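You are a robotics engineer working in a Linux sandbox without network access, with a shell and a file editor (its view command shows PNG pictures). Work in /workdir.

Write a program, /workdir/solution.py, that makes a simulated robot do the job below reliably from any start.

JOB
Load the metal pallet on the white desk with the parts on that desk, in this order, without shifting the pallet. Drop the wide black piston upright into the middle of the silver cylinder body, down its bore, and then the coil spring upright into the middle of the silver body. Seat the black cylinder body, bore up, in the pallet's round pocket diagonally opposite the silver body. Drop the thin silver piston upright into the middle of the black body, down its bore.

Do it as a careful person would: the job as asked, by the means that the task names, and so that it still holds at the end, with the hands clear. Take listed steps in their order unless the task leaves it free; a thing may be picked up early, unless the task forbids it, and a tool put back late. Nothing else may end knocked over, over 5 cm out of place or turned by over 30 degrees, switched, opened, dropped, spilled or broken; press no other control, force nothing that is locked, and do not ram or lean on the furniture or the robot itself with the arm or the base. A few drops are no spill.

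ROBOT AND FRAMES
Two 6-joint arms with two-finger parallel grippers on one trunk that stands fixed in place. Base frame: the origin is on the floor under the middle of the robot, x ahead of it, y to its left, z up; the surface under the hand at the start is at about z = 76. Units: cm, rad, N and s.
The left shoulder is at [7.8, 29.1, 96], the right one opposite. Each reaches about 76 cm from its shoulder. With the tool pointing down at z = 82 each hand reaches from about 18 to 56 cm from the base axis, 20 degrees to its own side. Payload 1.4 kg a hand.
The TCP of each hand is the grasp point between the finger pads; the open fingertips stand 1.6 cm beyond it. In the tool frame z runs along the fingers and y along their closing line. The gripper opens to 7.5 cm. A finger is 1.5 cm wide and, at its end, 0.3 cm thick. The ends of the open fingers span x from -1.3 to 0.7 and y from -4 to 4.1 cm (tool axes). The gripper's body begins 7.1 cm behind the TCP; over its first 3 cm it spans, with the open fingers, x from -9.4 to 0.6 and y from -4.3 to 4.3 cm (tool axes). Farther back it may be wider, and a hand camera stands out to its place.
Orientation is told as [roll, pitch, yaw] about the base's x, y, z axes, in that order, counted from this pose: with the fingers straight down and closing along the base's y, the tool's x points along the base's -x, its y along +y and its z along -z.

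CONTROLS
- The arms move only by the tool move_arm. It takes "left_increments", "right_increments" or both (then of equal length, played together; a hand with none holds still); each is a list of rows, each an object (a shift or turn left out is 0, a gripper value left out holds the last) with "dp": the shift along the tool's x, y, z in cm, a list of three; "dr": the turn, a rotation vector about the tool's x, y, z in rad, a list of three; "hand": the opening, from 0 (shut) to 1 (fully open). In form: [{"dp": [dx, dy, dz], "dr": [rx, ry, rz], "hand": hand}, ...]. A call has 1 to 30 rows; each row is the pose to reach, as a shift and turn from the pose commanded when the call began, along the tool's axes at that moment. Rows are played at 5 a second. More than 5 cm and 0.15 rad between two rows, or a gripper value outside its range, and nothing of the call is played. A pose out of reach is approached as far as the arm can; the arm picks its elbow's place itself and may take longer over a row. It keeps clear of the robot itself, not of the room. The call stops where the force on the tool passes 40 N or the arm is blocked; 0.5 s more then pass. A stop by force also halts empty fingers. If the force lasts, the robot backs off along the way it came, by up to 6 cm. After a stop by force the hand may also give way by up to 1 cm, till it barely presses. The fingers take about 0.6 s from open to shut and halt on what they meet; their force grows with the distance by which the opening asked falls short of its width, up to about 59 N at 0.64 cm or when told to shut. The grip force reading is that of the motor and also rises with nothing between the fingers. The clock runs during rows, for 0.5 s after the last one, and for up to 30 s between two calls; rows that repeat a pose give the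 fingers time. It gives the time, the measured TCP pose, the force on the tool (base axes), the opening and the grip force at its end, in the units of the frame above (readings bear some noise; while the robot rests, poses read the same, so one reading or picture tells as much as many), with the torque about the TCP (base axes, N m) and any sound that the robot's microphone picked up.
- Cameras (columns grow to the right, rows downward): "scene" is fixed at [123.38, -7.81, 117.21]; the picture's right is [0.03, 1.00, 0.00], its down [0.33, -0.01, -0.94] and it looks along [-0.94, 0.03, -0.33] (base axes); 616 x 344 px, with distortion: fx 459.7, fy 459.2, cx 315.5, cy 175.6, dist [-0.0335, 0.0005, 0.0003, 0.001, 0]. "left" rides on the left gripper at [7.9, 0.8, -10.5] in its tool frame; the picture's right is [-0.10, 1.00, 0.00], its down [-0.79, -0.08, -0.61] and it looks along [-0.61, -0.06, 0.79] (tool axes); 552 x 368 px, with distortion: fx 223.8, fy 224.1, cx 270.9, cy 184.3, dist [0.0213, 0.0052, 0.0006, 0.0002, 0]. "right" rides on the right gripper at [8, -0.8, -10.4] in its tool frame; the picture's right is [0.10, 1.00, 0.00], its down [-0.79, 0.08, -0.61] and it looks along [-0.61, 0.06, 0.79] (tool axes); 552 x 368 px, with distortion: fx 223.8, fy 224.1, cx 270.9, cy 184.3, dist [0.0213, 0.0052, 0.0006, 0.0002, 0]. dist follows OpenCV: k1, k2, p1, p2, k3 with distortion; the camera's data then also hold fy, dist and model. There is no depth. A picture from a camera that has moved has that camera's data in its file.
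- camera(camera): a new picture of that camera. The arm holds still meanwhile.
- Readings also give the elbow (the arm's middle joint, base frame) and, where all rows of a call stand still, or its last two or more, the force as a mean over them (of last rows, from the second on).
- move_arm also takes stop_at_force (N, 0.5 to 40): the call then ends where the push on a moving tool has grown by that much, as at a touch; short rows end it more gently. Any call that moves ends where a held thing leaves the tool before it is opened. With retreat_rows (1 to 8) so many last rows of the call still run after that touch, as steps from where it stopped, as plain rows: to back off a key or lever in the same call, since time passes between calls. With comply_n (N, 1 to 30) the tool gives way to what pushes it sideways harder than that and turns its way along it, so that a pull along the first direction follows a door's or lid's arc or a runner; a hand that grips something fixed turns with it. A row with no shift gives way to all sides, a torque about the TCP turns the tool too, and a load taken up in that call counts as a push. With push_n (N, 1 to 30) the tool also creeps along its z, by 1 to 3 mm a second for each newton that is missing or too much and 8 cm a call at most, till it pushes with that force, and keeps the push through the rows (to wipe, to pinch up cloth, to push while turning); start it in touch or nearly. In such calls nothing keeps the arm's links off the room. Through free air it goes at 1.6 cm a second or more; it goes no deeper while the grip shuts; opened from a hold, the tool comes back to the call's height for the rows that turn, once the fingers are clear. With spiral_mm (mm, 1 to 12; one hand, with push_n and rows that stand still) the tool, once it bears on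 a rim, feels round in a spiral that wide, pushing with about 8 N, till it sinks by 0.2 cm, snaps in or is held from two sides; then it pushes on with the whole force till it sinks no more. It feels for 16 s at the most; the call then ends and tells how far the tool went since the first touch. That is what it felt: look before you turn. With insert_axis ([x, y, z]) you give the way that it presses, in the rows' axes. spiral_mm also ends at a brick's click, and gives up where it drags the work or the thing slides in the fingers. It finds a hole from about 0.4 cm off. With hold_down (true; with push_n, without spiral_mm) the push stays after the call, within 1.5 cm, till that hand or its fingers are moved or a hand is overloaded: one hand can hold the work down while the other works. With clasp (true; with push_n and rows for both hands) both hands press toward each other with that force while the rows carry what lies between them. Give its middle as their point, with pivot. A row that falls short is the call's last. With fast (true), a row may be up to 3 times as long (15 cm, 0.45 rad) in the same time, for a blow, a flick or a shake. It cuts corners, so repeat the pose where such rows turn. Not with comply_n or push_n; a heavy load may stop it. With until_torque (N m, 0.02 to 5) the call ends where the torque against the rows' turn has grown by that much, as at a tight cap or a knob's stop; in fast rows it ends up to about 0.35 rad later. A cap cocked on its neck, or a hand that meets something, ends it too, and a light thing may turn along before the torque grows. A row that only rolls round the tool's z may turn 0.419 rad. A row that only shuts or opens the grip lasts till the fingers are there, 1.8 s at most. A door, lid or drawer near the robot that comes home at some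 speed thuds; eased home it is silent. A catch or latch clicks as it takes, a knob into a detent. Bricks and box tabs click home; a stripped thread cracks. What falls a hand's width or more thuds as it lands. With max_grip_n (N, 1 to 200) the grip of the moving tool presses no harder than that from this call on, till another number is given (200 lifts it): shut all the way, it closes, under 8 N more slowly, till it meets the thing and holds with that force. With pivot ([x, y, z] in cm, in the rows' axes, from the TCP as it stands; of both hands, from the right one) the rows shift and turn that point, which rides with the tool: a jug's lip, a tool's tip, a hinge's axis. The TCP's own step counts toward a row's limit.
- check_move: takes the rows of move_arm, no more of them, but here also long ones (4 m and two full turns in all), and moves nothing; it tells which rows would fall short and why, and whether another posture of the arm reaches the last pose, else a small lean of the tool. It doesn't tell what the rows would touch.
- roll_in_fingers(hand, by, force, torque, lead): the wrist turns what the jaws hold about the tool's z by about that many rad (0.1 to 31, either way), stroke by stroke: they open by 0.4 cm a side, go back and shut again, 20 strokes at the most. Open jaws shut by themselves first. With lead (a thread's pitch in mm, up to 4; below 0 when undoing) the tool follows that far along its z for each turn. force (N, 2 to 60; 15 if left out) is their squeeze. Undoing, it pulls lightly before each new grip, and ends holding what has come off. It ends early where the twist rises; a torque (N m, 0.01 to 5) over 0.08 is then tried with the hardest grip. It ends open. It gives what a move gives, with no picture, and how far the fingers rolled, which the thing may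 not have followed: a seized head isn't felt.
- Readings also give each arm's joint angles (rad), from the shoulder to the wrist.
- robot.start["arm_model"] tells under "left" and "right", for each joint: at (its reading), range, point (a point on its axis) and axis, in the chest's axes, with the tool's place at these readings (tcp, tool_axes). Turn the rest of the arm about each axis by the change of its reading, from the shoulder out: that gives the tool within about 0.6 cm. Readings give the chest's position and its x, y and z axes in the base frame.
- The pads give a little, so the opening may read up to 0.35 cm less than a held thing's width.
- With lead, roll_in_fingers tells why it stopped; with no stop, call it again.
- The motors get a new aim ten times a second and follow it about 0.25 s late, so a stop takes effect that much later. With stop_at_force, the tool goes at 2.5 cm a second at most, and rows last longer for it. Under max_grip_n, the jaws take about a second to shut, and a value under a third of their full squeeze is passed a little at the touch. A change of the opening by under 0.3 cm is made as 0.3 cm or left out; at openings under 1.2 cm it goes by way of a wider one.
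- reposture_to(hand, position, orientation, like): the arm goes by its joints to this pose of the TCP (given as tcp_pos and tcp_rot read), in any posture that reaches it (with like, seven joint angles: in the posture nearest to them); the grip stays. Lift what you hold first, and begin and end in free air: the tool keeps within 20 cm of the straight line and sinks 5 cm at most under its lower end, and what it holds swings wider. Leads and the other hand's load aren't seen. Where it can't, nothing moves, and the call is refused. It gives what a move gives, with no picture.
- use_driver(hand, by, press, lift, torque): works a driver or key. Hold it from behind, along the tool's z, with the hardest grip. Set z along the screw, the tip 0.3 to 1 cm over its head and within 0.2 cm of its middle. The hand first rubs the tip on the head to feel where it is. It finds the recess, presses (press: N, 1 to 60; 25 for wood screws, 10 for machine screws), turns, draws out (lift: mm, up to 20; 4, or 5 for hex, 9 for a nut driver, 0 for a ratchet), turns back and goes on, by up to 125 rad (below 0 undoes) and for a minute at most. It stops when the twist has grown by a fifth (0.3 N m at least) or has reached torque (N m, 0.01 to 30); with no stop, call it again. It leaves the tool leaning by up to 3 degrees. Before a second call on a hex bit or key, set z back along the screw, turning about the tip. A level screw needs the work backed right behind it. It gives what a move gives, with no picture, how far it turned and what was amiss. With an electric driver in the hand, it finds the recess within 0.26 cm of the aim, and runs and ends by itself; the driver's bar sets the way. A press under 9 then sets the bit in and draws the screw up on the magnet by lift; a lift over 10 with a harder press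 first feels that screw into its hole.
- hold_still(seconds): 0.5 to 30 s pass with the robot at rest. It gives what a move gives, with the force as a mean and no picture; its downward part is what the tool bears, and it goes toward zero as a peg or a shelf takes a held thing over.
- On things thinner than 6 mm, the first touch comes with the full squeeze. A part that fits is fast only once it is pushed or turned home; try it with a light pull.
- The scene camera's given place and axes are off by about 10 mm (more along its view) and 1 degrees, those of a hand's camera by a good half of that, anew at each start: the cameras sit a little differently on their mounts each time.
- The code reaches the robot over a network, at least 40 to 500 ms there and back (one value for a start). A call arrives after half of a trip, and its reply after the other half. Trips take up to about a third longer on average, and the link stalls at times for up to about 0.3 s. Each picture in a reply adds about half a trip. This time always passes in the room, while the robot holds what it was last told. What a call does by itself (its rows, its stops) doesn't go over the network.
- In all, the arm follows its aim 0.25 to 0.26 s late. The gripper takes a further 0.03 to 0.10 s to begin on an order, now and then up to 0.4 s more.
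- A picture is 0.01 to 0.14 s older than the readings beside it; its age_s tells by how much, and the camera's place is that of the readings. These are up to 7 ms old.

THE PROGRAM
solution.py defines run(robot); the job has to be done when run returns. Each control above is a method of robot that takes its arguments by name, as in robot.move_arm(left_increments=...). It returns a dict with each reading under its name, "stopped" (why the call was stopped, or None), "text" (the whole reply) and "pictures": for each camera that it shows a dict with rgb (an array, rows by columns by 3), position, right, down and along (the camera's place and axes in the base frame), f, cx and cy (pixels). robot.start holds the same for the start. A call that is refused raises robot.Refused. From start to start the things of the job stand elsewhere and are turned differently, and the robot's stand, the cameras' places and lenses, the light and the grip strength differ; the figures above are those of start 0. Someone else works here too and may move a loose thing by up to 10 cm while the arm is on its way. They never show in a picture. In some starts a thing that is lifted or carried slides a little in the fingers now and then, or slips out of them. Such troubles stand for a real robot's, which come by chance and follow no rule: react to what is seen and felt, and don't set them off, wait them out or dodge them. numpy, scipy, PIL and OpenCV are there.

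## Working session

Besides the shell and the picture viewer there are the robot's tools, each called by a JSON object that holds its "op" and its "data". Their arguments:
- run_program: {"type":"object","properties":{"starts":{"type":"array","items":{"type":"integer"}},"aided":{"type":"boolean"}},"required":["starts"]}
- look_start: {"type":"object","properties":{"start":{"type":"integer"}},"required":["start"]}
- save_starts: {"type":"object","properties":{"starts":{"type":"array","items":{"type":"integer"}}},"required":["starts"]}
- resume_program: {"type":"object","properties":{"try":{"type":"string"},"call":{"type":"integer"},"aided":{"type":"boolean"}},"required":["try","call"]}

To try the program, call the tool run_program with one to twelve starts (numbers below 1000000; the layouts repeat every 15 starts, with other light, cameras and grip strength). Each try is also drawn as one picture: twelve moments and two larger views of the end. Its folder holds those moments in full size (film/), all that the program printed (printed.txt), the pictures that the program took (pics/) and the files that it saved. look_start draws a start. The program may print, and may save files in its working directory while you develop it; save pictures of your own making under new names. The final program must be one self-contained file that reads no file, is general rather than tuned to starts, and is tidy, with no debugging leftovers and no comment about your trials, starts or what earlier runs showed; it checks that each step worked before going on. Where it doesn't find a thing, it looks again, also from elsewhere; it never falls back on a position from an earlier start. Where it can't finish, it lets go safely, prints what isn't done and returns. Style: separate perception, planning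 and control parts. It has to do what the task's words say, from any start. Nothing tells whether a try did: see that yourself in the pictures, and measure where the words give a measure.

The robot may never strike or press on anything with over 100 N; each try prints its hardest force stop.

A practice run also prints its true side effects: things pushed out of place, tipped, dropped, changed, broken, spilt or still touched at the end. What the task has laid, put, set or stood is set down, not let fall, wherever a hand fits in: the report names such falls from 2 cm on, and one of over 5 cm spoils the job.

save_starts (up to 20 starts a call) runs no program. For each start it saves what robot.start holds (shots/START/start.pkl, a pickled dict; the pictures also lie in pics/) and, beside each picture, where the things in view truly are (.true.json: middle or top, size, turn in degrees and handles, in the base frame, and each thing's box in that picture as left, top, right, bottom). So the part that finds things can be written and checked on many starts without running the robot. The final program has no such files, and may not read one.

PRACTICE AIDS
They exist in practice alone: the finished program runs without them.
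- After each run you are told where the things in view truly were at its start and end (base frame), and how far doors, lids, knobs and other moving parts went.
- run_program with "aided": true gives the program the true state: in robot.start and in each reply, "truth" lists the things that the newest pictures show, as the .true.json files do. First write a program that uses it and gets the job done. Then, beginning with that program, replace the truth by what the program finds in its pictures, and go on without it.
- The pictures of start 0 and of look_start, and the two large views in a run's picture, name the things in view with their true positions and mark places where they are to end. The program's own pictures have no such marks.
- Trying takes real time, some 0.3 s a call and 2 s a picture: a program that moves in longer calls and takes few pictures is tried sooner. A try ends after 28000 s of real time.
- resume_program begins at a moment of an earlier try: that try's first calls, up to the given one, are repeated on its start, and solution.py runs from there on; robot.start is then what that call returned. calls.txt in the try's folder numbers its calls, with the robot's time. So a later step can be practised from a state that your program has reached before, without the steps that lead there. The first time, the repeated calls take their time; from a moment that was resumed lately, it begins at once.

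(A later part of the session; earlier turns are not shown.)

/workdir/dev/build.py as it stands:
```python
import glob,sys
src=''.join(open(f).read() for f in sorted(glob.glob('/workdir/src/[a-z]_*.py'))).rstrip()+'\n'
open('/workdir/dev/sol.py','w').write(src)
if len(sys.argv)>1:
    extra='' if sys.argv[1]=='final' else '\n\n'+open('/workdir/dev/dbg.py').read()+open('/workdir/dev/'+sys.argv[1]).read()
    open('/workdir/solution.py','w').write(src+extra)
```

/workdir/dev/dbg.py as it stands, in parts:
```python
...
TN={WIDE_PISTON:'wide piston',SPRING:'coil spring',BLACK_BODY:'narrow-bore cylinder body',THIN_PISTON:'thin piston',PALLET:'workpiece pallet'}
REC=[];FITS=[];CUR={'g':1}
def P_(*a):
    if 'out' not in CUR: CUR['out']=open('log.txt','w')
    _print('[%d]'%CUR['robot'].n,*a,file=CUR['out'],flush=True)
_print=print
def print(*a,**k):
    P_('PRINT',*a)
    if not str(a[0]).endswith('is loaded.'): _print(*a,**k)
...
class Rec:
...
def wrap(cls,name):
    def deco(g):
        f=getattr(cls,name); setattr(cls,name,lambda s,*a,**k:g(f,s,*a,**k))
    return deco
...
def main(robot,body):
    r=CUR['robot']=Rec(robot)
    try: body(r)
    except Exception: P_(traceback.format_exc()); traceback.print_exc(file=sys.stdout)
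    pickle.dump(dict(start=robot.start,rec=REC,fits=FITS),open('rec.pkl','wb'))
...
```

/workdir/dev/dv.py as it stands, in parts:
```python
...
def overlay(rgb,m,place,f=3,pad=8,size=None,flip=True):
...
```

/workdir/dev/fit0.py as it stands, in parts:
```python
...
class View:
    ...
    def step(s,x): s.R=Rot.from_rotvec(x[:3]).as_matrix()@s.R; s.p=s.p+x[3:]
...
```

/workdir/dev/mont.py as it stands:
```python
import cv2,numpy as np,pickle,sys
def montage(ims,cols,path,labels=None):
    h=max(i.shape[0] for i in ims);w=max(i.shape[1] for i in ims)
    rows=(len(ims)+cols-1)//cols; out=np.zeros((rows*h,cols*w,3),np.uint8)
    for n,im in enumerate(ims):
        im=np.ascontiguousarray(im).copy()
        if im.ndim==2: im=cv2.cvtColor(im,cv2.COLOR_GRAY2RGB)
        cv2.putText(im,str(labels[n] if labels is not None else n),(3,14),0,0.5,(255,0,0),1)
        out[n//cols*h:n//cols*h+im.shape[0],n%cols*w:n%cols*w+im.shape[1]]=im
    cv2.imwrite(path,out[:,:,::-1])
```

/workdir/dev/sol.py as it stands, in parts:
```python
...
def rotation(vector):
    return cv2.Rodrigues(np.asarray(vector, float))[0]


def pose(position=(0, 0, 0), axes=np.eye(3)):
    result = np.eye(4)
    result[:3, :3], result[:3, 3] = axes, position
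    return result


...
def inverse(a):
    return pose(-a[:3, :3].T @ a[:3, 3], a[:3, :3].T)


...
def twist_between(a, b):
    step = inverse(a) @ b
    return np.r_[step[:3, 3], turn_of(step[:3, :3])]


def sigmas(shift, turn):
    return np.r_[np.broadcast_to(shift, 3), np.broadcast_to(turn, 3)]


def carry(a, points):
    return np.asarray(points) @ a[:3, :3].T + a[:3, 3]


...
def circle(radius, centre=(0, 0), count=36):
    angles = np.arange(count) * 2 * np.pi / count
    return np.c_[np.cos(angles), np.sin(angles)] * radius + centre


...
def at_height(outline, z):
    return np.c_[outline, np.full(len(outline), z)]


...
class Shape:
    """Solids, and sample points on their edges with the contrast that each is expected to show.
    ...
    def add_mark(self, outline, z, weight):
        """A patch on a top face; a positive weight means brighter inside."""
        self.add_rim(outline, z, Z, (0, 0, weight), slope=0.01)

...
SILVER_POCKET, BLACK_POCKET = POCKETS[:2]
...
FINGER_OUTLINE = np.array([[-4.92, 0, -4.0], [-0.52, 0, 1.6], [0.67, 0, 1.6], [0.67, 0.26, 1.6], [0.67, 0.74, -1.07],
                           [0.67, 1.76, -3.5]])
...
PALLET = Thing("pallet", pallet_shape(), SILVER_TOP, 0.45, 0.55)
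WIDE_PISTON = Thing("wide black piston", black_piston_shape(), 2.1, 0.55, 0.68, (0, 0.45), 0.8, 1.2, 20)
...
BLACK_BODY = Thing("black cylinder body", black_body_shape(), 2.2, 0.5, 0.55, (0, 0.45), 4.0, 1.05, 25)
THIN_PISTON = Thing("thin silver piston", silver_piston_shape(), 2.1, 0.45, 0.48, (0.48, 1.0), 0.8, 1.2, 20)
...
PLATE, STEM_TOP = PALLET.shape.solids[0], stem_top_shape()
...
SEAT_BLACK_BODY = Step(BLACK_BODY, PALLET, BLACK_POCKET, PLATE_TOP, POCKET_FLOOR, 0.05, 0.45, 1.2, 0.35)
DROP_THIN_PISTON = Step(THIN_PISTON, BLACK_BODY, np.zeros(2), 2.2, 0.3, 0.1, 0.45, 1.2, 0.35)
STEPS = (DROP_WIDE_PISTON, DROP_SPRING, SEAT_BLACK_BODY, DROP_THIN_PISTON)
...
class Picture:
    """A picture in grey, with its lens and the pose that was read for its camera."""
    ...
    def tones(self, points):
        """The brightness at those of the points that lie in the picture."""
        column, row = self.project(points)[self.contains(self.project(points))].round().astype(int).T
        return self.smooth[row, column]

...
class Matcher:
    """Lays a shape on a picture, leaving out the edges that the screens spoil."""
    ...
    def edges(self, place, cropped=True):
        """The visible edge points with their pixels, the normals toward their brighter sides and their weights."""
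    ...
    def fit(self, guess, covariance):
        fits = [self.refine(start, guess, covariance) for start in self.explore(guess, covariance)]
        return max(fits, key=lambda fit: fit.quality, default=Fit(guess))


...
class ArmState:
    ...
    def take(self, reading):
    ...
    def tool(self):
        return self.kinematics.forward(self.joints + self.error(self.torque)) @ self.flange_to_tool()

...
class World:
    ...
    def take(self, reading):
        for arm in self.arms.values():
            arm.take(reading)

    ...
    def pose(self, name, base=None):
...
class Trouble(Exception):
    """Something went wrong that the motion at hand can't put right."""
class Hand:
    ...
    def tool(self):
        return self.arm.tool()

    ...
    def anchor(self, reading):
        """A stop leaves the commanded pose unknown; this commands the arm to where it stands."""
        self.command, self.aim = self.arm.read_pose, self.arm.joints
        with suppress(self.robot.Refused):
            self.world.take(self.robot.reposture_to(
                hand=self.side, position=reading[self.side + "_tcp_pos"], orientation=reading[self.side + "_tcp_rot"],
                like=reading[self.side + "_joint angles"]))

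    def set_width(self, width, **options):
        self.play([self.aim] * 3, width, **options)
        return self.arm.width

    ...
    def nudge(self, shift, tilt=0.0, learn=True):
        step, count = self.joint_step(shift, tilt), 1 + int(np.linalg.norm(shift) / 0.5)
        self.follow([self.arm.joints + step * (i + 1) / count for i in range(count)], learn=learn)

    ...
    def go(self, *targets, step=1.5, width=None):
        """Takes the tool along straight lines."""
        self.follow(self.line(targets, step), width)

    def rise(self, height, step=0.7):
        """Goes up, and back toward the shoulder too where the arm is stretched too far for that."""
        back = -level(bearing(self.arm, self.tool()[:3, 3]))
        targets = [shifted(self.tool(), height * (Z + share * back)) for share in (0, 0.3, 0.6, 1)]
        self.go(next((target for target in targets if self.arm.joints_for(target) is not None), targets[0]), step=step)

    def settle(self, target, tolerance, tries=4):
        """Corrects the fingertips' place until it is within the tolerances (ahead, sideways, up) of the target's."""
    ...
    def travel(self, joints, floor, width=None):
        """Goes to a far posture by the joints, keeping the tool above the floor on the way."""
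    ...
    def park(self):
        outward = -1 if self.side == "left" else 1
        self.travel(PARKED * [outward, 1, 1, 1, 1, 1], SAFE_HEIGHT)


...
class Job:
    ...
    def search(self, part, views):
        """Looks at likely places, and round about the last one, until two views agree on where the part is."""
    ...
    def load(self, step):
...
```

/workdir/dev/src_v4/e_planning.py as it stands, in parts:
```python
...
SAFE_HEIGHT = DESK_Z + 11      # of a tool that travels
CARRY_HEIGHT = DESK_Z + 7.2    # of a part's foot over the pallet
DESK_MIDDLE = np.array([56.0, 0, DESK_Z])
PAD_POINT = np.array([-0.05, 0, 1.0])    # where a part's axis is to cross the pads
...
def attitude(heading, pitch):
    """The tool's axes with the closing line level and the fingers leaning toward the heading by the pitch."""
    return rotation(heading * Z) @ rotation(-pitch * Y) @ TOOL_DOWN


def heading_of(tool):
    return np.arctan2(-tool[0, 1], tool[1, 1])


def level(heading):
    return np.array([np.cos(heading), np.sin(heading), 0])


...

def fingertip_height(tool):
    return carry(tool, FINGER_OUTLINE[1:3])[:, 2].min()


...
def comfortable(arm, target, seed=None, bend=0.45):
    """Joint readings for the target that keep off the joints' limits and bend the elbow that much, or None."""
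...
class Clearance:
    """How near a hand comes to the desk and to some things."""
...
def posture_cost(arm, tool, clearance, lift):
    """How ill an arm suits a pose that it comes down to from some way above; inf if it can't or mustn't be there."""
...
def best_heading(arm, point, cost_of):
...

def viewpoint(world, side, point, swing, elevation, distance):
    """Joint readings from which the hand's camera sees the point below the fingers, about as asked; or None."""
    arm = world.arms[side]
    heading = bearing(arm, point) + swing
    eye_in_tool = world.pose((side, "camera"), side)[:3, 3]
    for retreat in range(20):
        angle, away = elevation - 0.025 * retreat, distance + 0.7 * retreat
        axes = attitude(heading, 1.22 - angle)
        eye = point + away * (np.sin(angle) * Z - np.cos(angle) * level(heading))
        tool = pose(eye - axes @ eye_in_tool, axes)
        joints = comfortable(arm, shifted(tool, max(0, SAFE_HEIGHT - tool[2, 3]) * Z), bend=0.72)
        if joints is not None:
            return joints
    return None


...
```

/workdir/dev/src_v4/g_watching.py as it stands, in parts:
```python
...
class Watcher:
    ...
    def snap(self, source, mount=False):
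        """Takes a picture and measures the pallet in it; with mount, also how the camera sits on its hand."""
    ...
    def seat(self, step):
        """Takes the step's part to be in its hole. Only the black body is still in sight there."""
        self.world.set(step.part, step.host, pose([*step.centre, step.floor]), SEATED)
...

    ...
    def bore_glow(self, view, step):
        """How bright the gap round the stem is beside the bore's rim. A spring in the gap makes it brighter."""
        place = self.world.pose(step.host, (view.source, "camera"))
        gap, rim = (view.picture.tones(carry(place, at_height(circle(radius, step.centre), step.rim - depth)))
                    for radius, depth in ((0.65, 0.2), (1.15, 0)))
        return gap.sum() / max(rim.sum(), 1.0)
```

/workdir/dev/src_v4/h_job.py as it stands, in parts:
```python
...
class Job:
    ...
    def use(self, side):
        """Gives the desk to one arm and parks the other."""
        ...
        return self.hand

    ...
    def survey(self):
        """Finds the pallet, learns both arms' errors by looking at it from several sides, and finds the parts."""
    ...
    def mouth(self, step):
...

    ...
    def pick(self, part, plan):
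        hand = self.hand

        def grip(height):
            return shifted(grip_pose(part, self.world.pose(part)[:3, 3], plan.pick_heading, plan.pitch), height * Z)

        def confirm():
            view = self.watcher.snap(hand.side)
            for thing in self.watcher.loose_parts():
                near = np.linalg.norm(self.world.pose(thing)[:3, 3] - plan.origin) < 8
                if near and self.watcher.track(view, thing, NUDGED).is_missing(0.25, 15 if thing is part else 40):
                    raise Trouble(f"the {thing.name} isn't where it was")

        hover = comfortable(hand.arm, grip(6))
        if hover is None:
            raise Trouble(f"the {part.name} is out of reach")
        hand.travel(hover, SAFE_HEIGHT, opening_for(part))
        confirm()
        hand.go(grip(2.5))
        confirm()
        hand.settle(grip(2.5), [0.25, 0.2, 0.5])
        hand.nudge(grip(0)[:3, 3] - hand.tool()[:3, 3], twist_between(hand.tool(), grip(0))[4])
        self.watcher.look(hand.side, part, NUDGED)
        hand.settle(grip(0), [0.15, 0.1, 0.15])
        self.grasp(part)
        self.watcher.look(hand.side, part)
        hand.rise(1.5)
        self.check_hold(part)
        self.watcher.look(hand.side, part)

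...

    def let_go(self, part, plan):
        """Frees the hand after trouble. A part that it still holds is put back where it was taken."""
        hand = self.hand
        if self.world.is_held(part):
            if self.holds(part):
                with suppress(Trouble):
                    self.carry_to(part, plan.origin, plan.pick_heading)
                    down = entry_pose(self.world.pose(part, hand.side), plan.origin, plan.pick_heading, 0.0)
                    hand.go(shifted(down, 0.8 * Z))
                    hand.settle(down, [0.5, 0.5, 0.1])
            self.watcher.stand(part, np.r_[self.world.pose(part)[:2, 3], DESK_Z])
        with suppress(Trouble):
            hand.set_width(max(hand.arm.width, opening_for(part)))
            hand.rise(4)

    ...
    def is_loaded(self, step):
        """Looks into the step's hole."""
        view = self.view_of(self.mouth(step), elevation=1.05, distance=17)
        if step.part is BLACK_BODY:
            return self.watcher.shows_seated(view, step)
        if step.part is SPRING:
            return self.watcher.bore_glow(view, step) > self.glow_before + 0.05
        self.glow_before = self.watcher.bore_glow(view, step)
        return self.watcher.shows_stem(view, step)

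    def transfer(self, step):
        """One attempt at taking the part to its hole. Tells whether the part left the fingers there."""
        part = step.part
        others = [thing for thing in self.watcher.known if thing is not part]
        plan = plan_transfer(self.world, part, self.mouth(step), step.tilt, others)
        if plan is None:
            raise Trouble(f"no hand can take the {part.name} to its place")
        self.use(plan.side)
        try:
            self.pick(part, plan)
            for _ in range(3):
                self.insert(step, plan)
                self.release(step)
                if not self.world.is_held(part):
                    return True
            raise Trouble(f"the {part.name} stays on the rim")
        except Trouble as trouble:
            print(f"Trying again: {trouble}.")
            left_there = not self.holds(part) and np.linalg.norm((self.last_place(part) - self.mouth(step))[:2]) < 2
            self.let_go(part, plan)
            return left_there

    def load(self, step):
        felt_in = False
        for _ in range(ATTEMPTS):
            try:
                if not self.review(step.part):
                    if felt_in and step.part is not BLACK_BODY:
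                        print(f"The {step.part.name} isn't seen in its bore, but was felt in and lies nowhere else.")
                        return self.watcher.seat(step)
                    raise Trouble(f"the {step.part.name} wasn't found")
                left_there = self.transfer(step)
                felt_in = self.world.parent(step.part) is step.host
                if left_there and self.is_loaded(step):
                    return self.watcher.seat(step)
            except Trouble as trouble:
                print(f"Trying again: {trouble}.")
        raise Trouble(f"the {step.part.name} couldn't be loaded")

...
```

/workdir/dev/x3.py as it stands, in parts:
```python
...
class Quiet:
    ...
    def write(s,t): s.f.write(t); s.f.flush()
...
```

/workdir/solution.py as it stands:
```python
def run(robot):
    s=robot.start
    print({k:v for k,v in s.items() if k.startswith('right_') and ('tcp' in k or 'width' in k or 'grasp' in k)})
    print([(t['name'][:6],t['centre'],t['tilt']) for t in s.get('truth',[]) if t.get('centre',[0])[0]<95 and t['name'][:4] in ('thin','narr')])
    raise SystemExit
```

View /workdir/view/b.png

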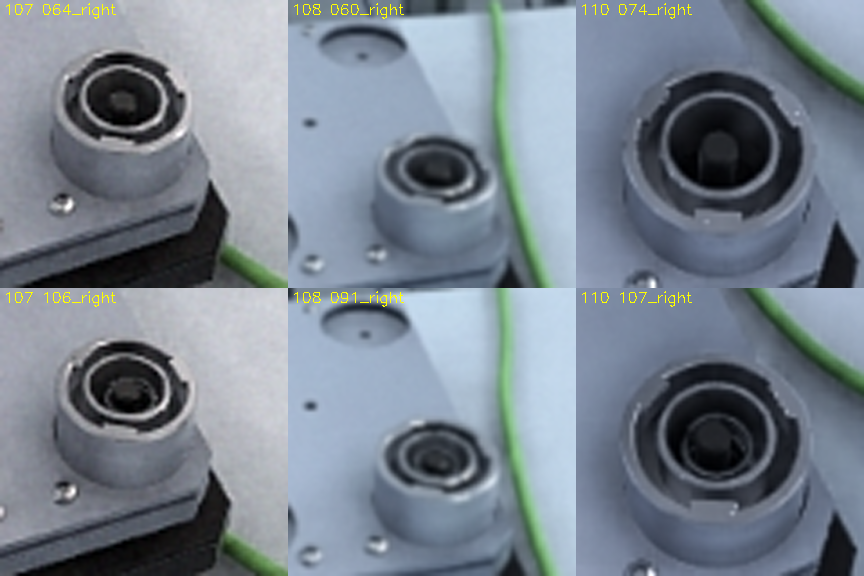

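```bash
cd /workdir/dev; cat > q10.py <<'E'
import re,glob,sys,numpy as np
np.set_printoptions(precision=1,suppress=True,linewidth=200)
R={}
for d in sorted(sum((glob.glob('../runs/'+a) for a in sys.argv[1:]),[])):
    part=None;pad=None;n=0
    for l in open(d+'/log.txt'):
        m=re.search(r'===== (.*)',l)
        if m: part=m.group(1)[:5]
        m=re.search(r'pad \[(.*?)\]',l)
        if m: pad=np.array(m.group(1).split(),float); n+=1
        m=re.search(r'width 0 -> (\S+)',l)
        if m and pad is not None and n and abs(pad[2])<30 and 'after' not in R.get('s',''): R.setdefault(part,[]).append([*pad,n,float(m.group(1))]); pad=None
        if 'PLAN' in l: n=0; R['s']=''
        if 'FEEL' in l: R['s']='after'
for p,v in R.items():
    if p!='s':
        v=np.array(v); print(p,len(v)); print('  ahead',np.sort(v[:,0])); print('  up',np.sort(v[:,2])); print('  n',np.bincount(v[:,3].astype(int)))
E
python q10.py '017*' '018*' '019*' '023*' | sed -n 5,8p; cat > v6.py <<'E'
import sys,re,pickle,glob,cv2,numpy as np
from sol import *
np.set_printoptions(precision=2,suppress=True,linewidth=200)
A=[];B=[]
for d in sorted(glob.glob('../runs/01[789]*')+glob.glob('../runs/02[03]*')):
    D=pickle.load(open(d+'/rec.pkl','rb')); L=open(d+'/log.txt').read().split('===== black')[0]; row=[]
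    if d[8:] in ('020_start5','020_start11'): continue
    for n,g in re.findall(r'\[(\d+)\] glow ([\d.]+)',L):
        f=[f for f in D['fits'] if f['n']==int(n) and f['name']=='pallet'][-1]
        P=Picture(f['data']); T=lambda r,z:P.tones(carry(f['post'],at_height(circle(r,SILVER_POCKET),5.9-z)))
        rim=T(1.15,0).mean()
        row.append([T(.65,.2).mean()/rim,np.mean([T(r,.2) for r in (.5,.6,.7,.8)])/rim,np.mean([T(r,.3) for r in (.5,.6,.7,.8)])/rim,np.mean([T(r,.1) for r in (.5,.6,.7,.8)])/rim,np.percentile([T(r,.1) for r in (.45,.55,.65,.75)],85)/rim,np.mean([T(r,.0) for r in (.45,.55,.65,.75)])/rim])
    r=np.array(row)
    if d[8:11] in ('019','020') and len(r)>=3 and d[8:11]=='019': B.append(r[2]-r[1])
    if d[8:]!='019_start5': A.append(r[-1]-(r[1] if len(r)==4 else r[-2]))
A=np.array(A); print(np.sort(A,0)[:4]); print(np.median(A,0)); print(np.array(B))
E
python build.py; python v6.py
```

```text
coil  33
  ahead [-2.5 -1.9 -1.8 -1.7 -1.4 -0.7 -0.7 -0.7 -0.7 -0.6 -0.6 -0.5 -0.5 -0.5 -0.4 -0.4 -0.3 -0.3 -0.1  0.2  0.2  0.3  0.7  0.8  0.9  0.9  0.9  1.1  1.4  1.6  1.7  1.9  3.2]
  up [14.4 14.7 14.9 15.2 15.2 15.2 15.2 15.5 15.7 15.9 16.  16.1 16.1 16.1 16.3 16.3 16.3 16.4 16.5 16.5 16.7 16.7 16.7 16.8 16.8 17.  17.1 17.2 17.2 17.3 19.  19.2 19.4]
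  n [ 0  0 10 11  7  4  1]
[[0.09 0.08 0.08 0.06 0.06 0.04]
 [0.1  0.09 0.1  0.06 0.07 0.04]
 [0.11 0.1  0.11 0.07 0.08 0.05]
 [0.11 0.1  0.11 0.08 0.1  0.05]]
[0.18 0.14 0.16 0.11 0.18 0.1 ]
[[-0.02 -0.03 -0.03 -0.03 -0.03 -0.03]
 [-0.    0.   -0.    0.    0.01  0.01]
 [ 0.   -0.    0.   -0.   -0.01 -0.  ]
 [ 0.02  0.02  0.02  0.02  0.02  0.02]]
```

```bash
cd /workdir/dev; cat > v8.py <<'E'
import json,cv2,numpy as np
from sol import *
np.set_printoptions(precision=2,suppress=True,linewidth=200)
def meas(run,n,c):
    J=json.load(open(f'../runs/{run}/pics/{n}.json')); J['rgb']=cv2.imread(f'../runs/{run}/pics/{n}.png')[...,::-1]; P=Picture(J)
    g=inverse(P.read_pose)@pose([*c,76],rotation(Z*np.radians(135))); m=Matcher(P,PALLET.shape)
    f=m.fit(g,np.diag(sigmas(1.5,0.05)**2)); f=m.fit(f.pose,np.diag(sigmas(.2,0.02)**2))
    T=lambda r,z:P.tones(carry(f.pose,at_height(circle(r,SILVER_POCKET),5.9-z))); rim=T(1.15,0).mean()
    return np.array([f.quality,T(.65,.2).mean()/rim,np.mean([T(r,.2) for r in (.5,.6,.7,.8)])/rim,np.mean([T(r,.3) for r in (.5,.6,.7,.8)])/rim,np.percentile([T(r,.1) for r in (.45,.55,.65,.75)],85)/rim,np.percentile([T(r,.3) for r in (.5,.6,.7,.8)],90)/rim,np.mean([T(r,.4) for r in (.55,.65,.75)])/rim])
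a,b=meas('022_start110','074_right',[54,-8.9]),meas('022_start110','107_right',[54,-8.9]); print(a,b,b-a)
E
python v8.py; sed -i 's|np.mean(\[T(r,.1) for r in (.5,.6,.7,.8)\])/rim,np.percentile(\[T(r,.1) for r in (.45,.55,.65,.75)\],85)/rim,np.mean(\[T(r,.0) for r in (.45,.55,.65,.75)\])/rim|np.percentile([T(r,.1) for r in (.45,.55,.65,.75)],85)/rim,np.percentile([T(r,.3) for r in (.5,.6,.7,.8)],90)/rim,np.mean([T(r,.4) for r in (.55,.65,.75)])/rim|' v6.py; python v6.py
```

```text
[0.79 0.15 0.15 0.14 0.24 0.23 0.13] [0.77 0.2  0.25 0.26 0.4  0.47 0.3 ] [-0.01  0.06  0.1   0.12  0.16  0.24  0.18]
[[ 0.09  0.08  0.08  0.06 -0.03  0.07]
 [ 0.1   0.09  0.1   0.07  0.01  0.09]
 [ 0.11  0.1   0.11  0.08  0.04  0.1 ]
 [ 0.11  0.1   0.11  0.1   0.07  0.1 ]]
[0.18 0.14 0.16 0.18 0.21 0.17]
[[-0.02 -0.03 -0.03 -0.03 -0.1  -0.02]
 [-0.    0.   -0.    0.01  0.01 -0.  ]
 [ 0.   -0.    0.   -0.01  0.01 -0.  ]
 [ 0.02  0.02  0.02  0.02  0.01  0.01]]
```

```bash
cd /workdir; python - <<'E'
def sub(f,a,b):
    f='src/'+f; s=open(f).read(); assert s.count(a)==1,(f,a,s.count(a)); open(f,'w').write(s.replace(a,b))
sub('g_watching.py','''        gap, rim = (view.picture.tones(carry(place, at_height(circle(radius, step.centre), step.rim - depth)))
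                    for radius, depth in ((0.65, 0.2), (1.15, 0)))
        return gap.sum() / max(rim.sum(), 1.0)
''','''        rim, *gap = (view.picture.tones(carry(place, at_height(circle(radius, step.centre), step.rim - depth))).sum()
                     for radius, depth in ((1.15, 0), (0.5, 0.3), (0.6, 0.3), (0.7, 0.3), (0.8, 0.3)))
        return np.mean(gap) / max(rim, 1.0)
''')
sub('h_job.py','self.glow_before + 0.05','self.glow_before + 0.045')
sub('h_job.py','hand.settle(grip(0), [0.15, 0.1, 0.15])','hand.settle(grip(0), [0.15, 0.1, 0.15], tries=8)')
sub('e_planning.py','''def fingertip_height(tool):
''','''def fingertip_pose(point, heading, pitch):
    """The tool's pose that has the lowest corners of the fingertips about the point."""
    axes = attitude(heading, pitch)
    return pose(point - axes @ FINGER_OUTLINE[2], axes)


def fingertip_height(tool):
''')
sub('e_planning.py','''def viewpoint(''','''def plan_strokes(world, middle, things):
    """The arm, heading and pitch with which the fingertips can stroke to and fro through a point; or None."""
    clearance, options = Clearance(world, things, 3.0), []
    for side, arm in world.arms.items():
        for pitch in np.radians([40, 47, 53, 58, 63]):
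            cost, heading = best_heading(arm, middle, lambda heading: max(
                posture_cost(arm, fingertip_pose(middle + way * level(heading), heading, pitch), clearance, 2.0)
                for way in (STROKE, -STROKE)))
            options.append((cost + 4 * (pitch - 0.65) ** 2, side, heading, pitch))
    return min(options)[1:] if min(options)[0] < np.inf else None


def viewpoint(''')
sub('e_planning.py','''DESK_MIDDLE =''','''STROKE = 1.8                   # how far from a bore's middle the fingertips begin to stroke a piston upright
DESK_MIDDLE =''')
sub('h_job.py','''    def let_go(self''','''    def unwedge(self, step):
        """Strokes toward the bore's middle from all sides, just over the rim. A piston that leans there drops home."""
        plan = plan_strokes(self.world, self.mouth(step) + 0.25 * Z, self.watcher.known)
        if plan is None:
            raise Trouble(f"no hand can stroke the {step.part.name} upright")
        side, heading, pitch = plan
        hand = self.use(side)

        def tips(ahead, height):
            return fingertip_pose(self.mouth(step) + ahead * level(heading) + height * Z, heading, pitch)

        hand.travel(comfortable(hand.arm, tips(0, 2.2), bend=0), SAFE_HEIGHT)
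        for start, opening in ((STROKE, 0), (-STROKE, 0), (0, 3)):
            hand.go(tips(start, 1.5), width=opening)
            self.watcher.snap(side)
            hand.go(tips(start, 0.5), step=0.6)
            hand.settle(tips(start, 0.25), [0.25, 0.15, 0.1], tries=6)
            if start:
                hand.nudge(-0.9 * start * level(heading), learn=False)
            else:
                hand.set_width(step.part.grip_width + 0.15)
                hand.set_width(opening)
            hand.rise(1.3)

    def let_go(self''')
sub('h_job.py','''    def transfer(self, step):''','''    def is_home(self, step):
        """Checks a part that was let go in its hole. A piston that isn't seen upright there gets a second chance."""
        if self.is_loaded(step):
            return True
        if step.part not in (WIDE_PISTON, THIN_PISTON):
            return False
        self.unwedge(step)
        return self.is_loaded(step)

    def transfer(self, step):''')
sub('h_job.py','if left_there and self.is_loaded(step)','if left_there and self.is_home(step)')
E
cd dev; cat > x6.py <<'E'
# resume in the wedged state: rebuild the estimate from the recorded try of the same start
class Stop(BaseException): pass
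class Replay:
    class Refused(Exception): pass
    def __init__(s,D): s.D=D; s.start=D['start']; s.n=0
    def __getattr__(s,name):
        def f(**kw):
            n,k,r=s.D['rec'][s.n]; s.n+=1; assert n==name,(s.n,n,name); return r
        return f
def run(robot):
    D=pickle.load(open('/workdir/runs/023_start111/rec.pkl','rb')); rp=CUR['robot']=Rec(Replay(D)); job=Job(rp); job.survey(); REC.clear()
    def body(r):
        job.robot=job.watcher.robot=r
        job.world.take(robot.start)
        for h in job.hands.values(): h.robot=r; h.command,h.aim=h.arm.read_pose,h.arm.joints; h.anchor(robot.start)
        job.hand=job.hands['right']
        for st in STEPS: job.watcher.seat(st)
        CUR['step']=DROP_THIN_PISTON
        job.is_loaded(SEAT_BLACK_BODY)
        _print('home',job.is_home(DROP_THIN_PISTON)); job.hand.park()
    main(robot,body)
@wrap(Hand,'play')
def _(f,s,*a,**k):
    r=f(s,*a,**k)
    if CUR.get('step'):
        t=s.tool(); T=CUR['robot'].truth
        P_('      tip',(rotation(-heading_of(t)*Z)@(carry(t,FINGER_OUTLINE[2])-CUR['job'].mouth(CUR['step']))*10).round(1),[(T[TN[p]]['centre'],T[TN[p]]['tilt']) for p in (CUR['step'].part,BLACK_BODY) if TN[p] in T])
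    return r
E
python build.py x6.py
```

```text
(no output)
```

{"op": "resume_program", "data": {"try": "022_start111", "call": 150, "aided": true}}

```text
start 111: the program ran to its end; ended at 344 s after 7 calls; force stops 0; side effects: none; picture: runs/027_start111/film.png
truly, at the start (base frame, cm): wide piston middle [47.7, -11.9, 77.0], turned 0.0 degrees; wide-bore cylinder body middle [67.6, -23.4, 80.7], turned 135.0 degrees; coil spring middle [49.5, -8.9, 76.7], turned 132.0 degrees; narrow-bore cylinder body middle [62.9, -5.4, 77.1], turned -28.0 degrees; pallet 04 front right pocket top [71.1, -10.6, 79.4], turned 135.0 degrees; thin piston middle [58.8, 3.7, 77.0], turned 60.0 degrees; laptop middle [41.2, -42.3, 77.2], turned -139.0 degrees; network plug middle [55.0, -27.3, 77.4], turned -139.0 degrees; enter key middle [37.1, -49.8, 78.5], slid to -0.0 (shut 0.0, open 0.2); laptop lid middle [52.9, -55.8, 91.0], turned to 112.0 degrees (shut 0.0, open 130.0); workpiece pallet middle [69.4, -17.0, 78.0], turned 135.0 degrees
truly, at the end (base frame, cm): wide piston middle [67.5, -23.3, 80.8], turned -35.0 degrees; wide-bore cylinder body middle [67.6, -23.4, 80.7], turned 137.0 degrees; coil spring middle [67.5, -23.3, 80.9], turned 104.0 degrees; narrow-bore cylinder body middle [71.0, -10.6, 80.6], turned -35.0 degrees; pallet 04 front right pocket top [71.1, -10.6, 79.4], turned 135.0 degrees; thin piston middle [71.3, -10.6, 81.2], turned 70.0 degrees; laptop middle [41.2, -42.3, 77.2], turned -139.0 degrees; network plug middle [55.0, -27.3, 77.4], turned -139.0 degrees; enter key middle [37.1, -49.8, 78.5], slid to -0.0 (shut 0.0, open 0.2); laptop lid middle [52.9, -55.8, 91.0], turned to 112.0 degrees (shut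 0.0, open 130.0); workpiece pallet middle [69.4, -17.0, 78.0], turned 135.0 degrees
truly, parts that move: enter key slides from 0 (shut) to 2 (open) mm: -0 at the start, -0 to -0 on the way, -0 at the end; laptop lid turns from 0 (shut) to 130 (open) degrees: 112 at the start, 112 to 112 on the way, 112 at the end
home True
```

```bash
cd /workdir/runs/027_start111; tail -22 log.txt | cut -c1-170; ls pics | grep png; cd /workdir/dev; python - <<'E'
import pickle,cv2,numpy as np
from dv import *
D=pickle.load(open('../runs/027_start111/rec.pkl','rb')); F=[f for f in D['fits'] if f['name'].startswith('black')][-1]
P=Picture(F['data']); m=Matcher(P,STEM_TOP); g=F['post']@pose([0,0,.3]); fit=m.fit(g,np.diag(sigmas(0.06,0.001)**2)); print(fit.quality,twist_between(g,fit.pose))
eye=inverse(g)[:3,3]-[0,0,2]; print(eye,np.degrees(np.arcsin(eye[2]/np.linalg.norm(eye))))
cv2.imwrite('../view/st.png',np.hstack([cv2.resize(np.ascontiguousarray(overlay(F['data']['rgb'],m,p,f=9,pad=20)),(420,400)) for p in (g,fit.pose)])[...,::-1])
E
```

```text
[17]    sight s thin silver 0.78[59.1  4.2 76. ] 0.77[59.2  4.  76.1] 0.69[50.  -8.6 76. ]
[17]    sight l thin silver 0.34[61.6 -6.4 76. ] 0.12[80.1  7.3 76. ]
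[17]    sight s thin silver 0.78[59.1  4.2 76. ] 0.77[59.2  4.  76.1] 0.50[50.1 -9.3 76. ]
[17]    sight s thin silver 0.78[59.1  4.2 76. ] 0.78[59.2  4.  76.1] 0.59[50.  -8.6 76. ]
[17]    sight l thin silver 0.28[ 61.8 -32.8  76. ] 0.17[ 56.2 -25.5  76. ] 0.15[ 53.8 -24.3  76. ]
[17]    sight r thin silver 0.71[59.   4.4 76. ] 0.56[76.8 -1.7 76. ] 0.50[75.7 -2.2 76. ]
[17]    sight r thin silver 0.77[59.   4.4 76. ] 0.46[66.4 26.6 76. ] 0.31[ 60.1 -14.6  76. ]
[17]    sight r thin silver 0.32[74.1 -1.9 76. ] 0.31[ 64.3 -23.6  76. ] 0.30[75.1 -1.5 76. ]
[17]    sight r thin silver 0.31[76.1 -2.1 76. ] 0.27[78.  -1.4 76. ] 0.27[66.4 -7.7 76. ]
[17] FOUND thin silver piston [59.07  4.2  76.  ]  err [ 1.3 -1.   0.3] tilt 0/0
[2] FOUND black cylinder body [71.44 -9.86 79.41]  err [ 1.3 -0.  -1. ] tilt 0/0
[3]    go n 3 z 92.73
[3]       tip [-107.     5.5   94.4] [([71.3, -10.6, 81.2], 25), ([71.0, -10.6, 80.6], 0)]
[4] FOUND black cylinder body [71.6  -9.72 79.41]  err [ 1.3 -0.  -1. ] tilt 0/0
[4] r black cylin q 0.77 sup 91 inn [ 0.1 -0.  -0.1 -0.3 -0.4] err [ 1.3  0.  -1. ] tilt 0/0
[4] seated True
[5]    go n 3 z 94.08
[5]       tip [-107.6    5.9  107.8] [([71.3, -10.6, 81.2], 25), ([71.0, -10.6, 80.6], 0)]
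[6] glow 0.70 0.00
[6] stem True
[7]    go n 10 z 100.53
[7]       tip [-351.  -141.1  172.3] [([71.3, -10.6, 81.2], 25), ([71.0, -10.6, 80.6], 0)]
184_right.png
186_right.png
0.520803577937978 [-0.046 -0.016  0.062  0.    -0.     0.   ]
[11.749 21.455 14.992] 31.50301837696142
```

View /workdir/view/st.png

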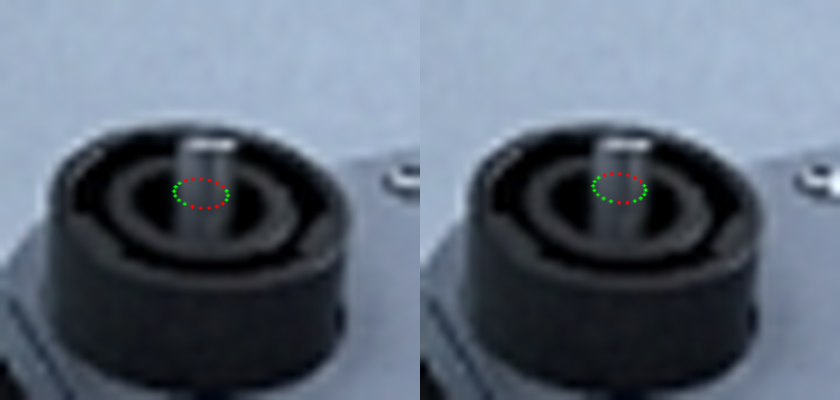

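```bash
cd /workdir/dev; cat > v9.py <<'E'
import sys,re,pickle,glob,cv2,numpy as np
from sol import *
np.set_printoptions(precision=2,suppress=True,linewidth=220)
def arc(x0):
    s=Shape(spacing=0.1); s.add_mark(circle(0.36,count=36),2.05,1); s.edges=s.edges[s.edges[:,0]>x0]; return s
A=[arc(-1),arc(0.0),arc(0.15)]
def meas(data,place):
    P=Picture(data); eye=inverse(place)[:3,3]; place=place@pose(axes=rotation(np.arctan2(-eye[1],-eye[0])*Z))
    return [Matcher(P,a).fit(place,np.diag(sigmas(0.06,0.001)**2)).quality for a in A]+[np.degrees(np.arctan2(eye[2]-2,np.hypot(*eye[:2])))]
R={k:[] for k in ('wide','thin','wide0','thin0','wedged')}
for d in sorted(glob.glob('../runs/01[789]*')+glob.glob('../runs/02[037]*')):
    D=pickle.load(open(d+'/rec.pkl','rb')); L=open(d+'/log.txt').read(); part=None; body=None; last=[]
    for l in L.splitlines():
        m=re.search(r'===== (\w+)',l)
        if m: part=m.group(1)
        m=re.match(r'\[(\d+)\] (stem|seated) (\w+)',l)
        if not m: continue
        n=int(m.group(1)); F=[f for f in D['fits'] if f['n']==n]; pal=[f for f in F if f['name']=='pallet'][-1]
        if '027' in d: R['wedged'].append(meas(pal['data'],pal['post']@pose([*BLACK_POCKET,3.7]))); continue
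        if m.group(2)=='seated':
            if part=='black' and m.group(3)=='True': R['thin0'].append(meas(pal['data'],F[-1]['post']@pose([0,0,.3]))); body=inverse(pal['post'])@F[-1]['post']
        else:
            empty=m.group(3)=='False' and '019' in d
            if part=='wide': R['wide0' if empty else 'wide'].append(meas(pal['data'],pal['post']@pose([*SILVER_POCKET,3.75])))
            else: R['thin0' if empty else 'thin'].append(meas(pal['data'],pal['post']@body@pose([0,0,.3])))
    for f in D['fits']:
        if f['n']<19 and f['name']=='pallet' and f['source']!='scene' and f['q']>.6 and '027' not in d:
            eye=inverse(f['post'])[:3,3]-[*SILVER_POCKET,5.9]
            if np.linalg.norm(eye)<29 and eye[2]/np.linalg.norm(eye)>.5: R['wide0'].append(meas(f['data'],f['post']@pose([*SILVER_POCKET,3.75])))
for k,v in R.items():
    v=np.sort(np.array(v),0); print(k,len(v)); print((v[:5] if k in ('wide','thin') else v[::-1][:5]).T, np.median(v,0))
E
python v9.py
```

```text
wide 34
[[ 0.08  0.28  0.32  0.48  0.6 ]
 [ 0.11  0.12  0.23  0.36  0.4 ]
 [ 0.    0.05  0.14  0.26  0.44]
 [37.27 37.31 40.48 40.64 41.44]] [ 0.79  0.89  0.89 44.36]
thin 35
[[ 0.01  0.02  0.04  0.94  0.95]
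 [ 0.    0.    0.    0.97  0.98]
 [ 0.    0.    0.    0.96  0.98]
 [33.96 34.49 35.36 36.56 36.87]] [ 0.98  0.99  0.99 42.4 ]
wide0 62
[[ 0.57  0.55  0.54  0.53  0.53]
 [ 0.66  0.63  0.62  0.55  0.54]
 [ 0.63  0.63  0.61  0.58  0.56]
 [61.27 61.11 61.08 61.08 60.87]] [ 0.2   0.2   0.13 47.09]
thin0 36
[[ 0.6   0.55  0.55  0.5   0.12]
 [ 0.01  0.01  0.    0.    0.  ]
 [ 0.76  0.72  0.01  0.    0.  ]
 [48.48 46.31 44.44 44.37 44.26]] [ 0.02  0.    0.   40.93]
wedged 2
[[ 0.53  0.51]
 [ 0.5   0.4 ]
 [ 0.36  0.23]
 [33.89 31.48]] [ 0.52  0.45  0.3  32.69]
```

```bash
cd /workdir; ls; ls dev; wc -l src/*; cat src/g_watching.py
```

```text
dev
pics
runs
shots
solution.py
src
start0
view
__pycache__
an1.py
an2.py
an3.py
an4.py
an5.py
an6.py
an7.py
an8.py
base0.py
build.py
cr.py
dbg.py
dims.pkl
dims2.pkl
dv.py
f1.py
f2.py
f3.py
fit0.py
kin0.py
mc.py
mc1.pkl
mc2.pkl
mc2.py
mc3.py
mont.py
pal_006_start13.pkl
pal_006_start5.pkl
poses.pkl
q1.py
q10.py
q2.py
q3.py
q4.py
q5.py
q6.py
q7.py
q8.py
q9.py
rp.py
sight0.pkl
sight1.pkl
sm.py
sol.py
sol_v4_final.py
src_v1
src_v2
src_v3
src_v4
t1.py
t2.py
t3.py
t4.py
t5.py
t6.py
t7.py
v1.py
v2.py
v3.py
v4.py
v5.py
v6.py
v7.py
v8.py
v9.py
vis0.py
x1.py
x2.py
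x3.py
x4.py
x5.py
x6.py
z1.py
  174 src/a_geometry.py
  122 src/b_shapes.py
  232 src/c_perception.py
  229 src/d_estimation.py
  187 src/e_planning.py
  161 src/f_control.py
  180 src/g_watching.py
  313 src/h_job.py
 1598 total
# ======================================================================================================================
# Watching
# ======================================================================================================================

ON_DESK = sigmas([2.0, 2.0, 0.02], [0.002, 0.002, 0.1])
STANDING = sigmas([0.5, 0.5, 0.02], [0.003, 0.003, 1e-4])
NUDGED = sigmas([0.4, 0.4, 1e-3], [1e-4, 1e-4, 1e-4])
SEATED = sigmas([0.04, 0.04, 0.02], 0.003)
COCKED = sigmas([0.3, 0.3, 0.2], [0.1, 0.1, 1e-4])
SLID = sigmas([0.2, 0.02, 0.2], [0.01, 0.08, 1e-4])


def desk_grid(step):
    x, y = np.meshgrid(np.arange(26, 80, step), np.arange(-34, 36, step))
    return at_height(np.c_[x.ravel(), y.ravel()], DESK_Z)


@dataclass
class View:
    source: str
    picture: Picture
    fingers: list
    pallet: np.ndarray = None                        # its pose in the camera's frame, which ties views together
    sightings: dict = field(default_factory=dict)


@dataclass
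class Sighting:
    place: np.ndarray    # in the pallet's frame
    quality: float


class Watcher:
    """Takes pictures and keeps the world up to date with them."""

    def __init__(self, robot, world):
        self.robot, self.world = robot, world
        self.known = []

    def snap(self, source, mount=False):
        """Takes a picture and measures the pallet in it; with mount, also how the camera sits on its hand."""
        view = View(source, Picture(self.robot.camera(camera=source)["pictures"][source]), [])
        camera = (source, "camera")
        if source in self.world.arms:
            gripper = gripper_shape(self.world.arms[source].width)
            if mount:
                fit = Matcher(view.picture, gripper).fit(*self.world.predict(source, camera))
                if fit.quality > 0.6:
                    self.world.absorb(source, camera, Fit(fit.pose, 0.3 * fit.information, 0.3 * fit.pull))
            place, covariance = self.world.predict(source, camera)
            margin = 0.05 + 1.5 * np.sqrt(covariance[1, 1])
            view.fingers = [Screen(solid, place, margin, backdrop=True) for solid in gripper.solids]
        if PALLET not in self.known or self.track(view, PALLET).is_missing(0.3, 90):
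            self.seek_pallet(view)
        if PALLET in self.known:
            view.pallet = self.world.pose(PALLET, camera)
        return view

    def matcher(self, view, thing, base):
        """A matcher for the thing in a view, given the base frame's pose in that view."""
        screens, held = list(view.fingers), self.world.is_held(thing)
        for other in self.known:
            if other is not thing:
                place = base @ self.world.pose(other)
                screens += [Screen(solid, place, 0.1, backdrop=held and solid is not PLATE)
                            for solid in other.shape.solids]
        return Matcher(view.picture, thing.shape, screens)

    def track(self, view, thing, slack=None):
        """Measures a thing near where it is expected in the newest view. With slack, it may have moved that much."""
        camera = (view.source, "camera")
        guess, covariance = self.world.predict(thing, camera)
        matcher = self.matcher(view, thing, self.world.pose(None, camera))
        fit = matcher.fit(guess, 2 * covariance)
        if slack is not None and fit.quality < 0.7:
            other = matcher.fit(guess, 2 * covariance + np.diag(slack ** 2))
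            if other.quality > max(fit.quality + 0.25, thing.likeness) and other.support > max(24, 0.7 * fit.support):
                self.world.belief.fade(thing, 1.0, slack)
                fit = other
        if fit.quality >= thing.clarity:
            self.world.absorb(thing, camera, fit)
        return fit

    def look(self, source, part, slack=None):
        return self.track(self.snap(source), part, slack)

    def seek_pallet(self, view):
        """Searches the whole desk for the pallet in the newest view."""
        camera = (view.source, "camera")
        base = self.world.pose(None, camera)
        matcher = Matcher(view.picture, PALLET.shape, view.fingers)
        covariance = np.diag(sigmas([0.7, 0.7, 1.0], [0.03, 0.03, 0.1]) ** 2)
        turns = [rotation(np.radians(degrees) * Z) for degrees in range(0, 360, 10)]
        fits = [matcher.fit(place, covariance) for place in matcher.scan(base, desk_grid(0.7), turns, 3.0)]
        fits += [matcher.fit(fit.pose @ pose(axes=rotation(np.pi * Z)), 0.1 * covariance) for fit in fits]
        fit = max((fit for fit in fits if fit.support > 80), key=lambda fit: fit.quality, default=Fit(base))
        if fit.quality < PALLET.likeness:
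            return
        if PALLET not in self.known or self.world.surprise(PALLET, camera, fit.pose) > 4:
            found = inverse(base) @ fit.pose
            level_pose = pose([*found[:2, 3], DESK_Z], rotation(np.arctan2(found[1, 0], found[0, 0]) * Z))
            self.world.set(PALLET, None, level_pose, 2 * ON_DESK)
        self.know(PALLET)
        self.world.absorb(PALLET, camera, fit)

    def know(self, thing):
        if thing not in self.known:
            self.known.append(thing)

    def forget(self, thing):
        if thing in self.known:
            self.known.remove(thing)

    def stand(self, part, foot):
        """Takes the part to stand upright at about that place."""
        self.world.set(part, None, pose(foot), STANDING)
        self.know(part)

    def seat(self, step):
        """Takes the step's part to be in its hole. Only the black body is still in sight there."""
        self.world.set(step.part, step.host, pose([*step.centre, step.floor]), SEATED)
        (self.know if step.part is BLACK_BODY else self.forget)(step.part)

    def loose_parts(self):
        return [part for part in PARTS_BY_PLAINNESS if part in self.known and self.world.parent(part) is None]

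    def sightings(self, view, part):
        """The places anywhere on the desk at which a view might show the part."""
        if part not in view.sightings:
            base = view.pallet @ inverse(self.world.pose(PALLET))
            matcher = self.matcher(view, part, base)
            view.sightings[part] = []
            for place in matcher.scan(base, desk_grid(0.25), [np.eye(3)], 1.4):
                fit = matcher.fit(place, np.diag(sigmas([0.25, 0.25, 0.05], 0.01) ** 2))
                share = min(1.0, fit.support / (0.7 * matcher.edges(place, cropped=False)[3].sum()))
                tone, evenness = matcher.contrast(fit.pose)
                if part.tone[0] < tone < part.tone[1]:
                    quality = fit.quality * share * min(1.0, evenness / 0.65)
                    view.sightings[part].append(Sighting(inverse(view.pallet) @ fit.pose, quality))
        return view.sightings[part]

    def likely_places(self, views, part):
        """Places for the part, the best attested first, each with the number of views that show it there."""
        def agree(a, b):
            return np.linalg.norm(a.place[:3, 3] - b.place[:3, 3]) < 1.0

        lists, ranked = [self.sightings(view, part) for view in views], []
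        for sighting in sum(lists, []):
            qualities = np.array([max((b.quality for b in found if agree(sighting, b)), default=0) for found in lists])
            evidence = (np.maximum(qualities - part.likeness + 0.15, 0) ** 2).sum() + 0.01 * sighting.quality
            if sighting.quality > part.likeness - 0.15:
                ranked.append((evidence, (qualities >= part.likeness).sum(), self.world.pose(PALLET) @ sighting.place))
        return [item[1:] for item in sorted(ranked, key=lambda item: -item[0])]

    def shows_seated(self, view, step):
        """Whether the step's part stands flat in its pocket. If it sits askew, it is known as a loose part again."""
        loose_place = self.world.pose(step.part)[:3, 3]
        self.seat(step)
        if self.track(view, step.part, COCKED).quality < step.part.clarity:
            self.stand(step.part, np.r_[loose_place[:2], DESK_Z])
            return False
        place = self.world.pose(step.part, step.host)
        if np.linalg.norm(carry(place, step.part.height * Z) - [*step.centre, step.floor + step.part.height]) > 0.2:
            self.world.hand_over(step.part, None, sigmas(0.02, 0.01))
        return self.world.parent(step.part) is step.host

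    def shows_stem(self, view, step):
        """Whether the top of a piston's stem stands in the middle of the step's bore."""
        place = self.world.pose(step.host, (view.source, "camera")) @ pose([*step.centre, step.floor])
        fit = Matcher(view.picture, STEM_TOP, view.fingers).fit(place, np.diag(sigmas(0.06, 0.001) ** 2))
        return fit.quality > 0.55

    def bore_glow(self, view, step):
        """How bright the gap round the stem is beside the bore's rim. A spring in the gap makes it brighter."""
        place = self.world.pose(step.host, (view.source, "camera"))
        rim, *gap = (view.picture.tones(carry(place, at_height(circle(radius, step.centre), step.rim - depth))).sum()
                     for radius, depth in ((1.15, 0), (0.5, 0.3), (0.6, 0.3), (0.7, 0.3), (0.8, 0.3)))
        return np.mean(gap) / max(rim, 1.0)
```

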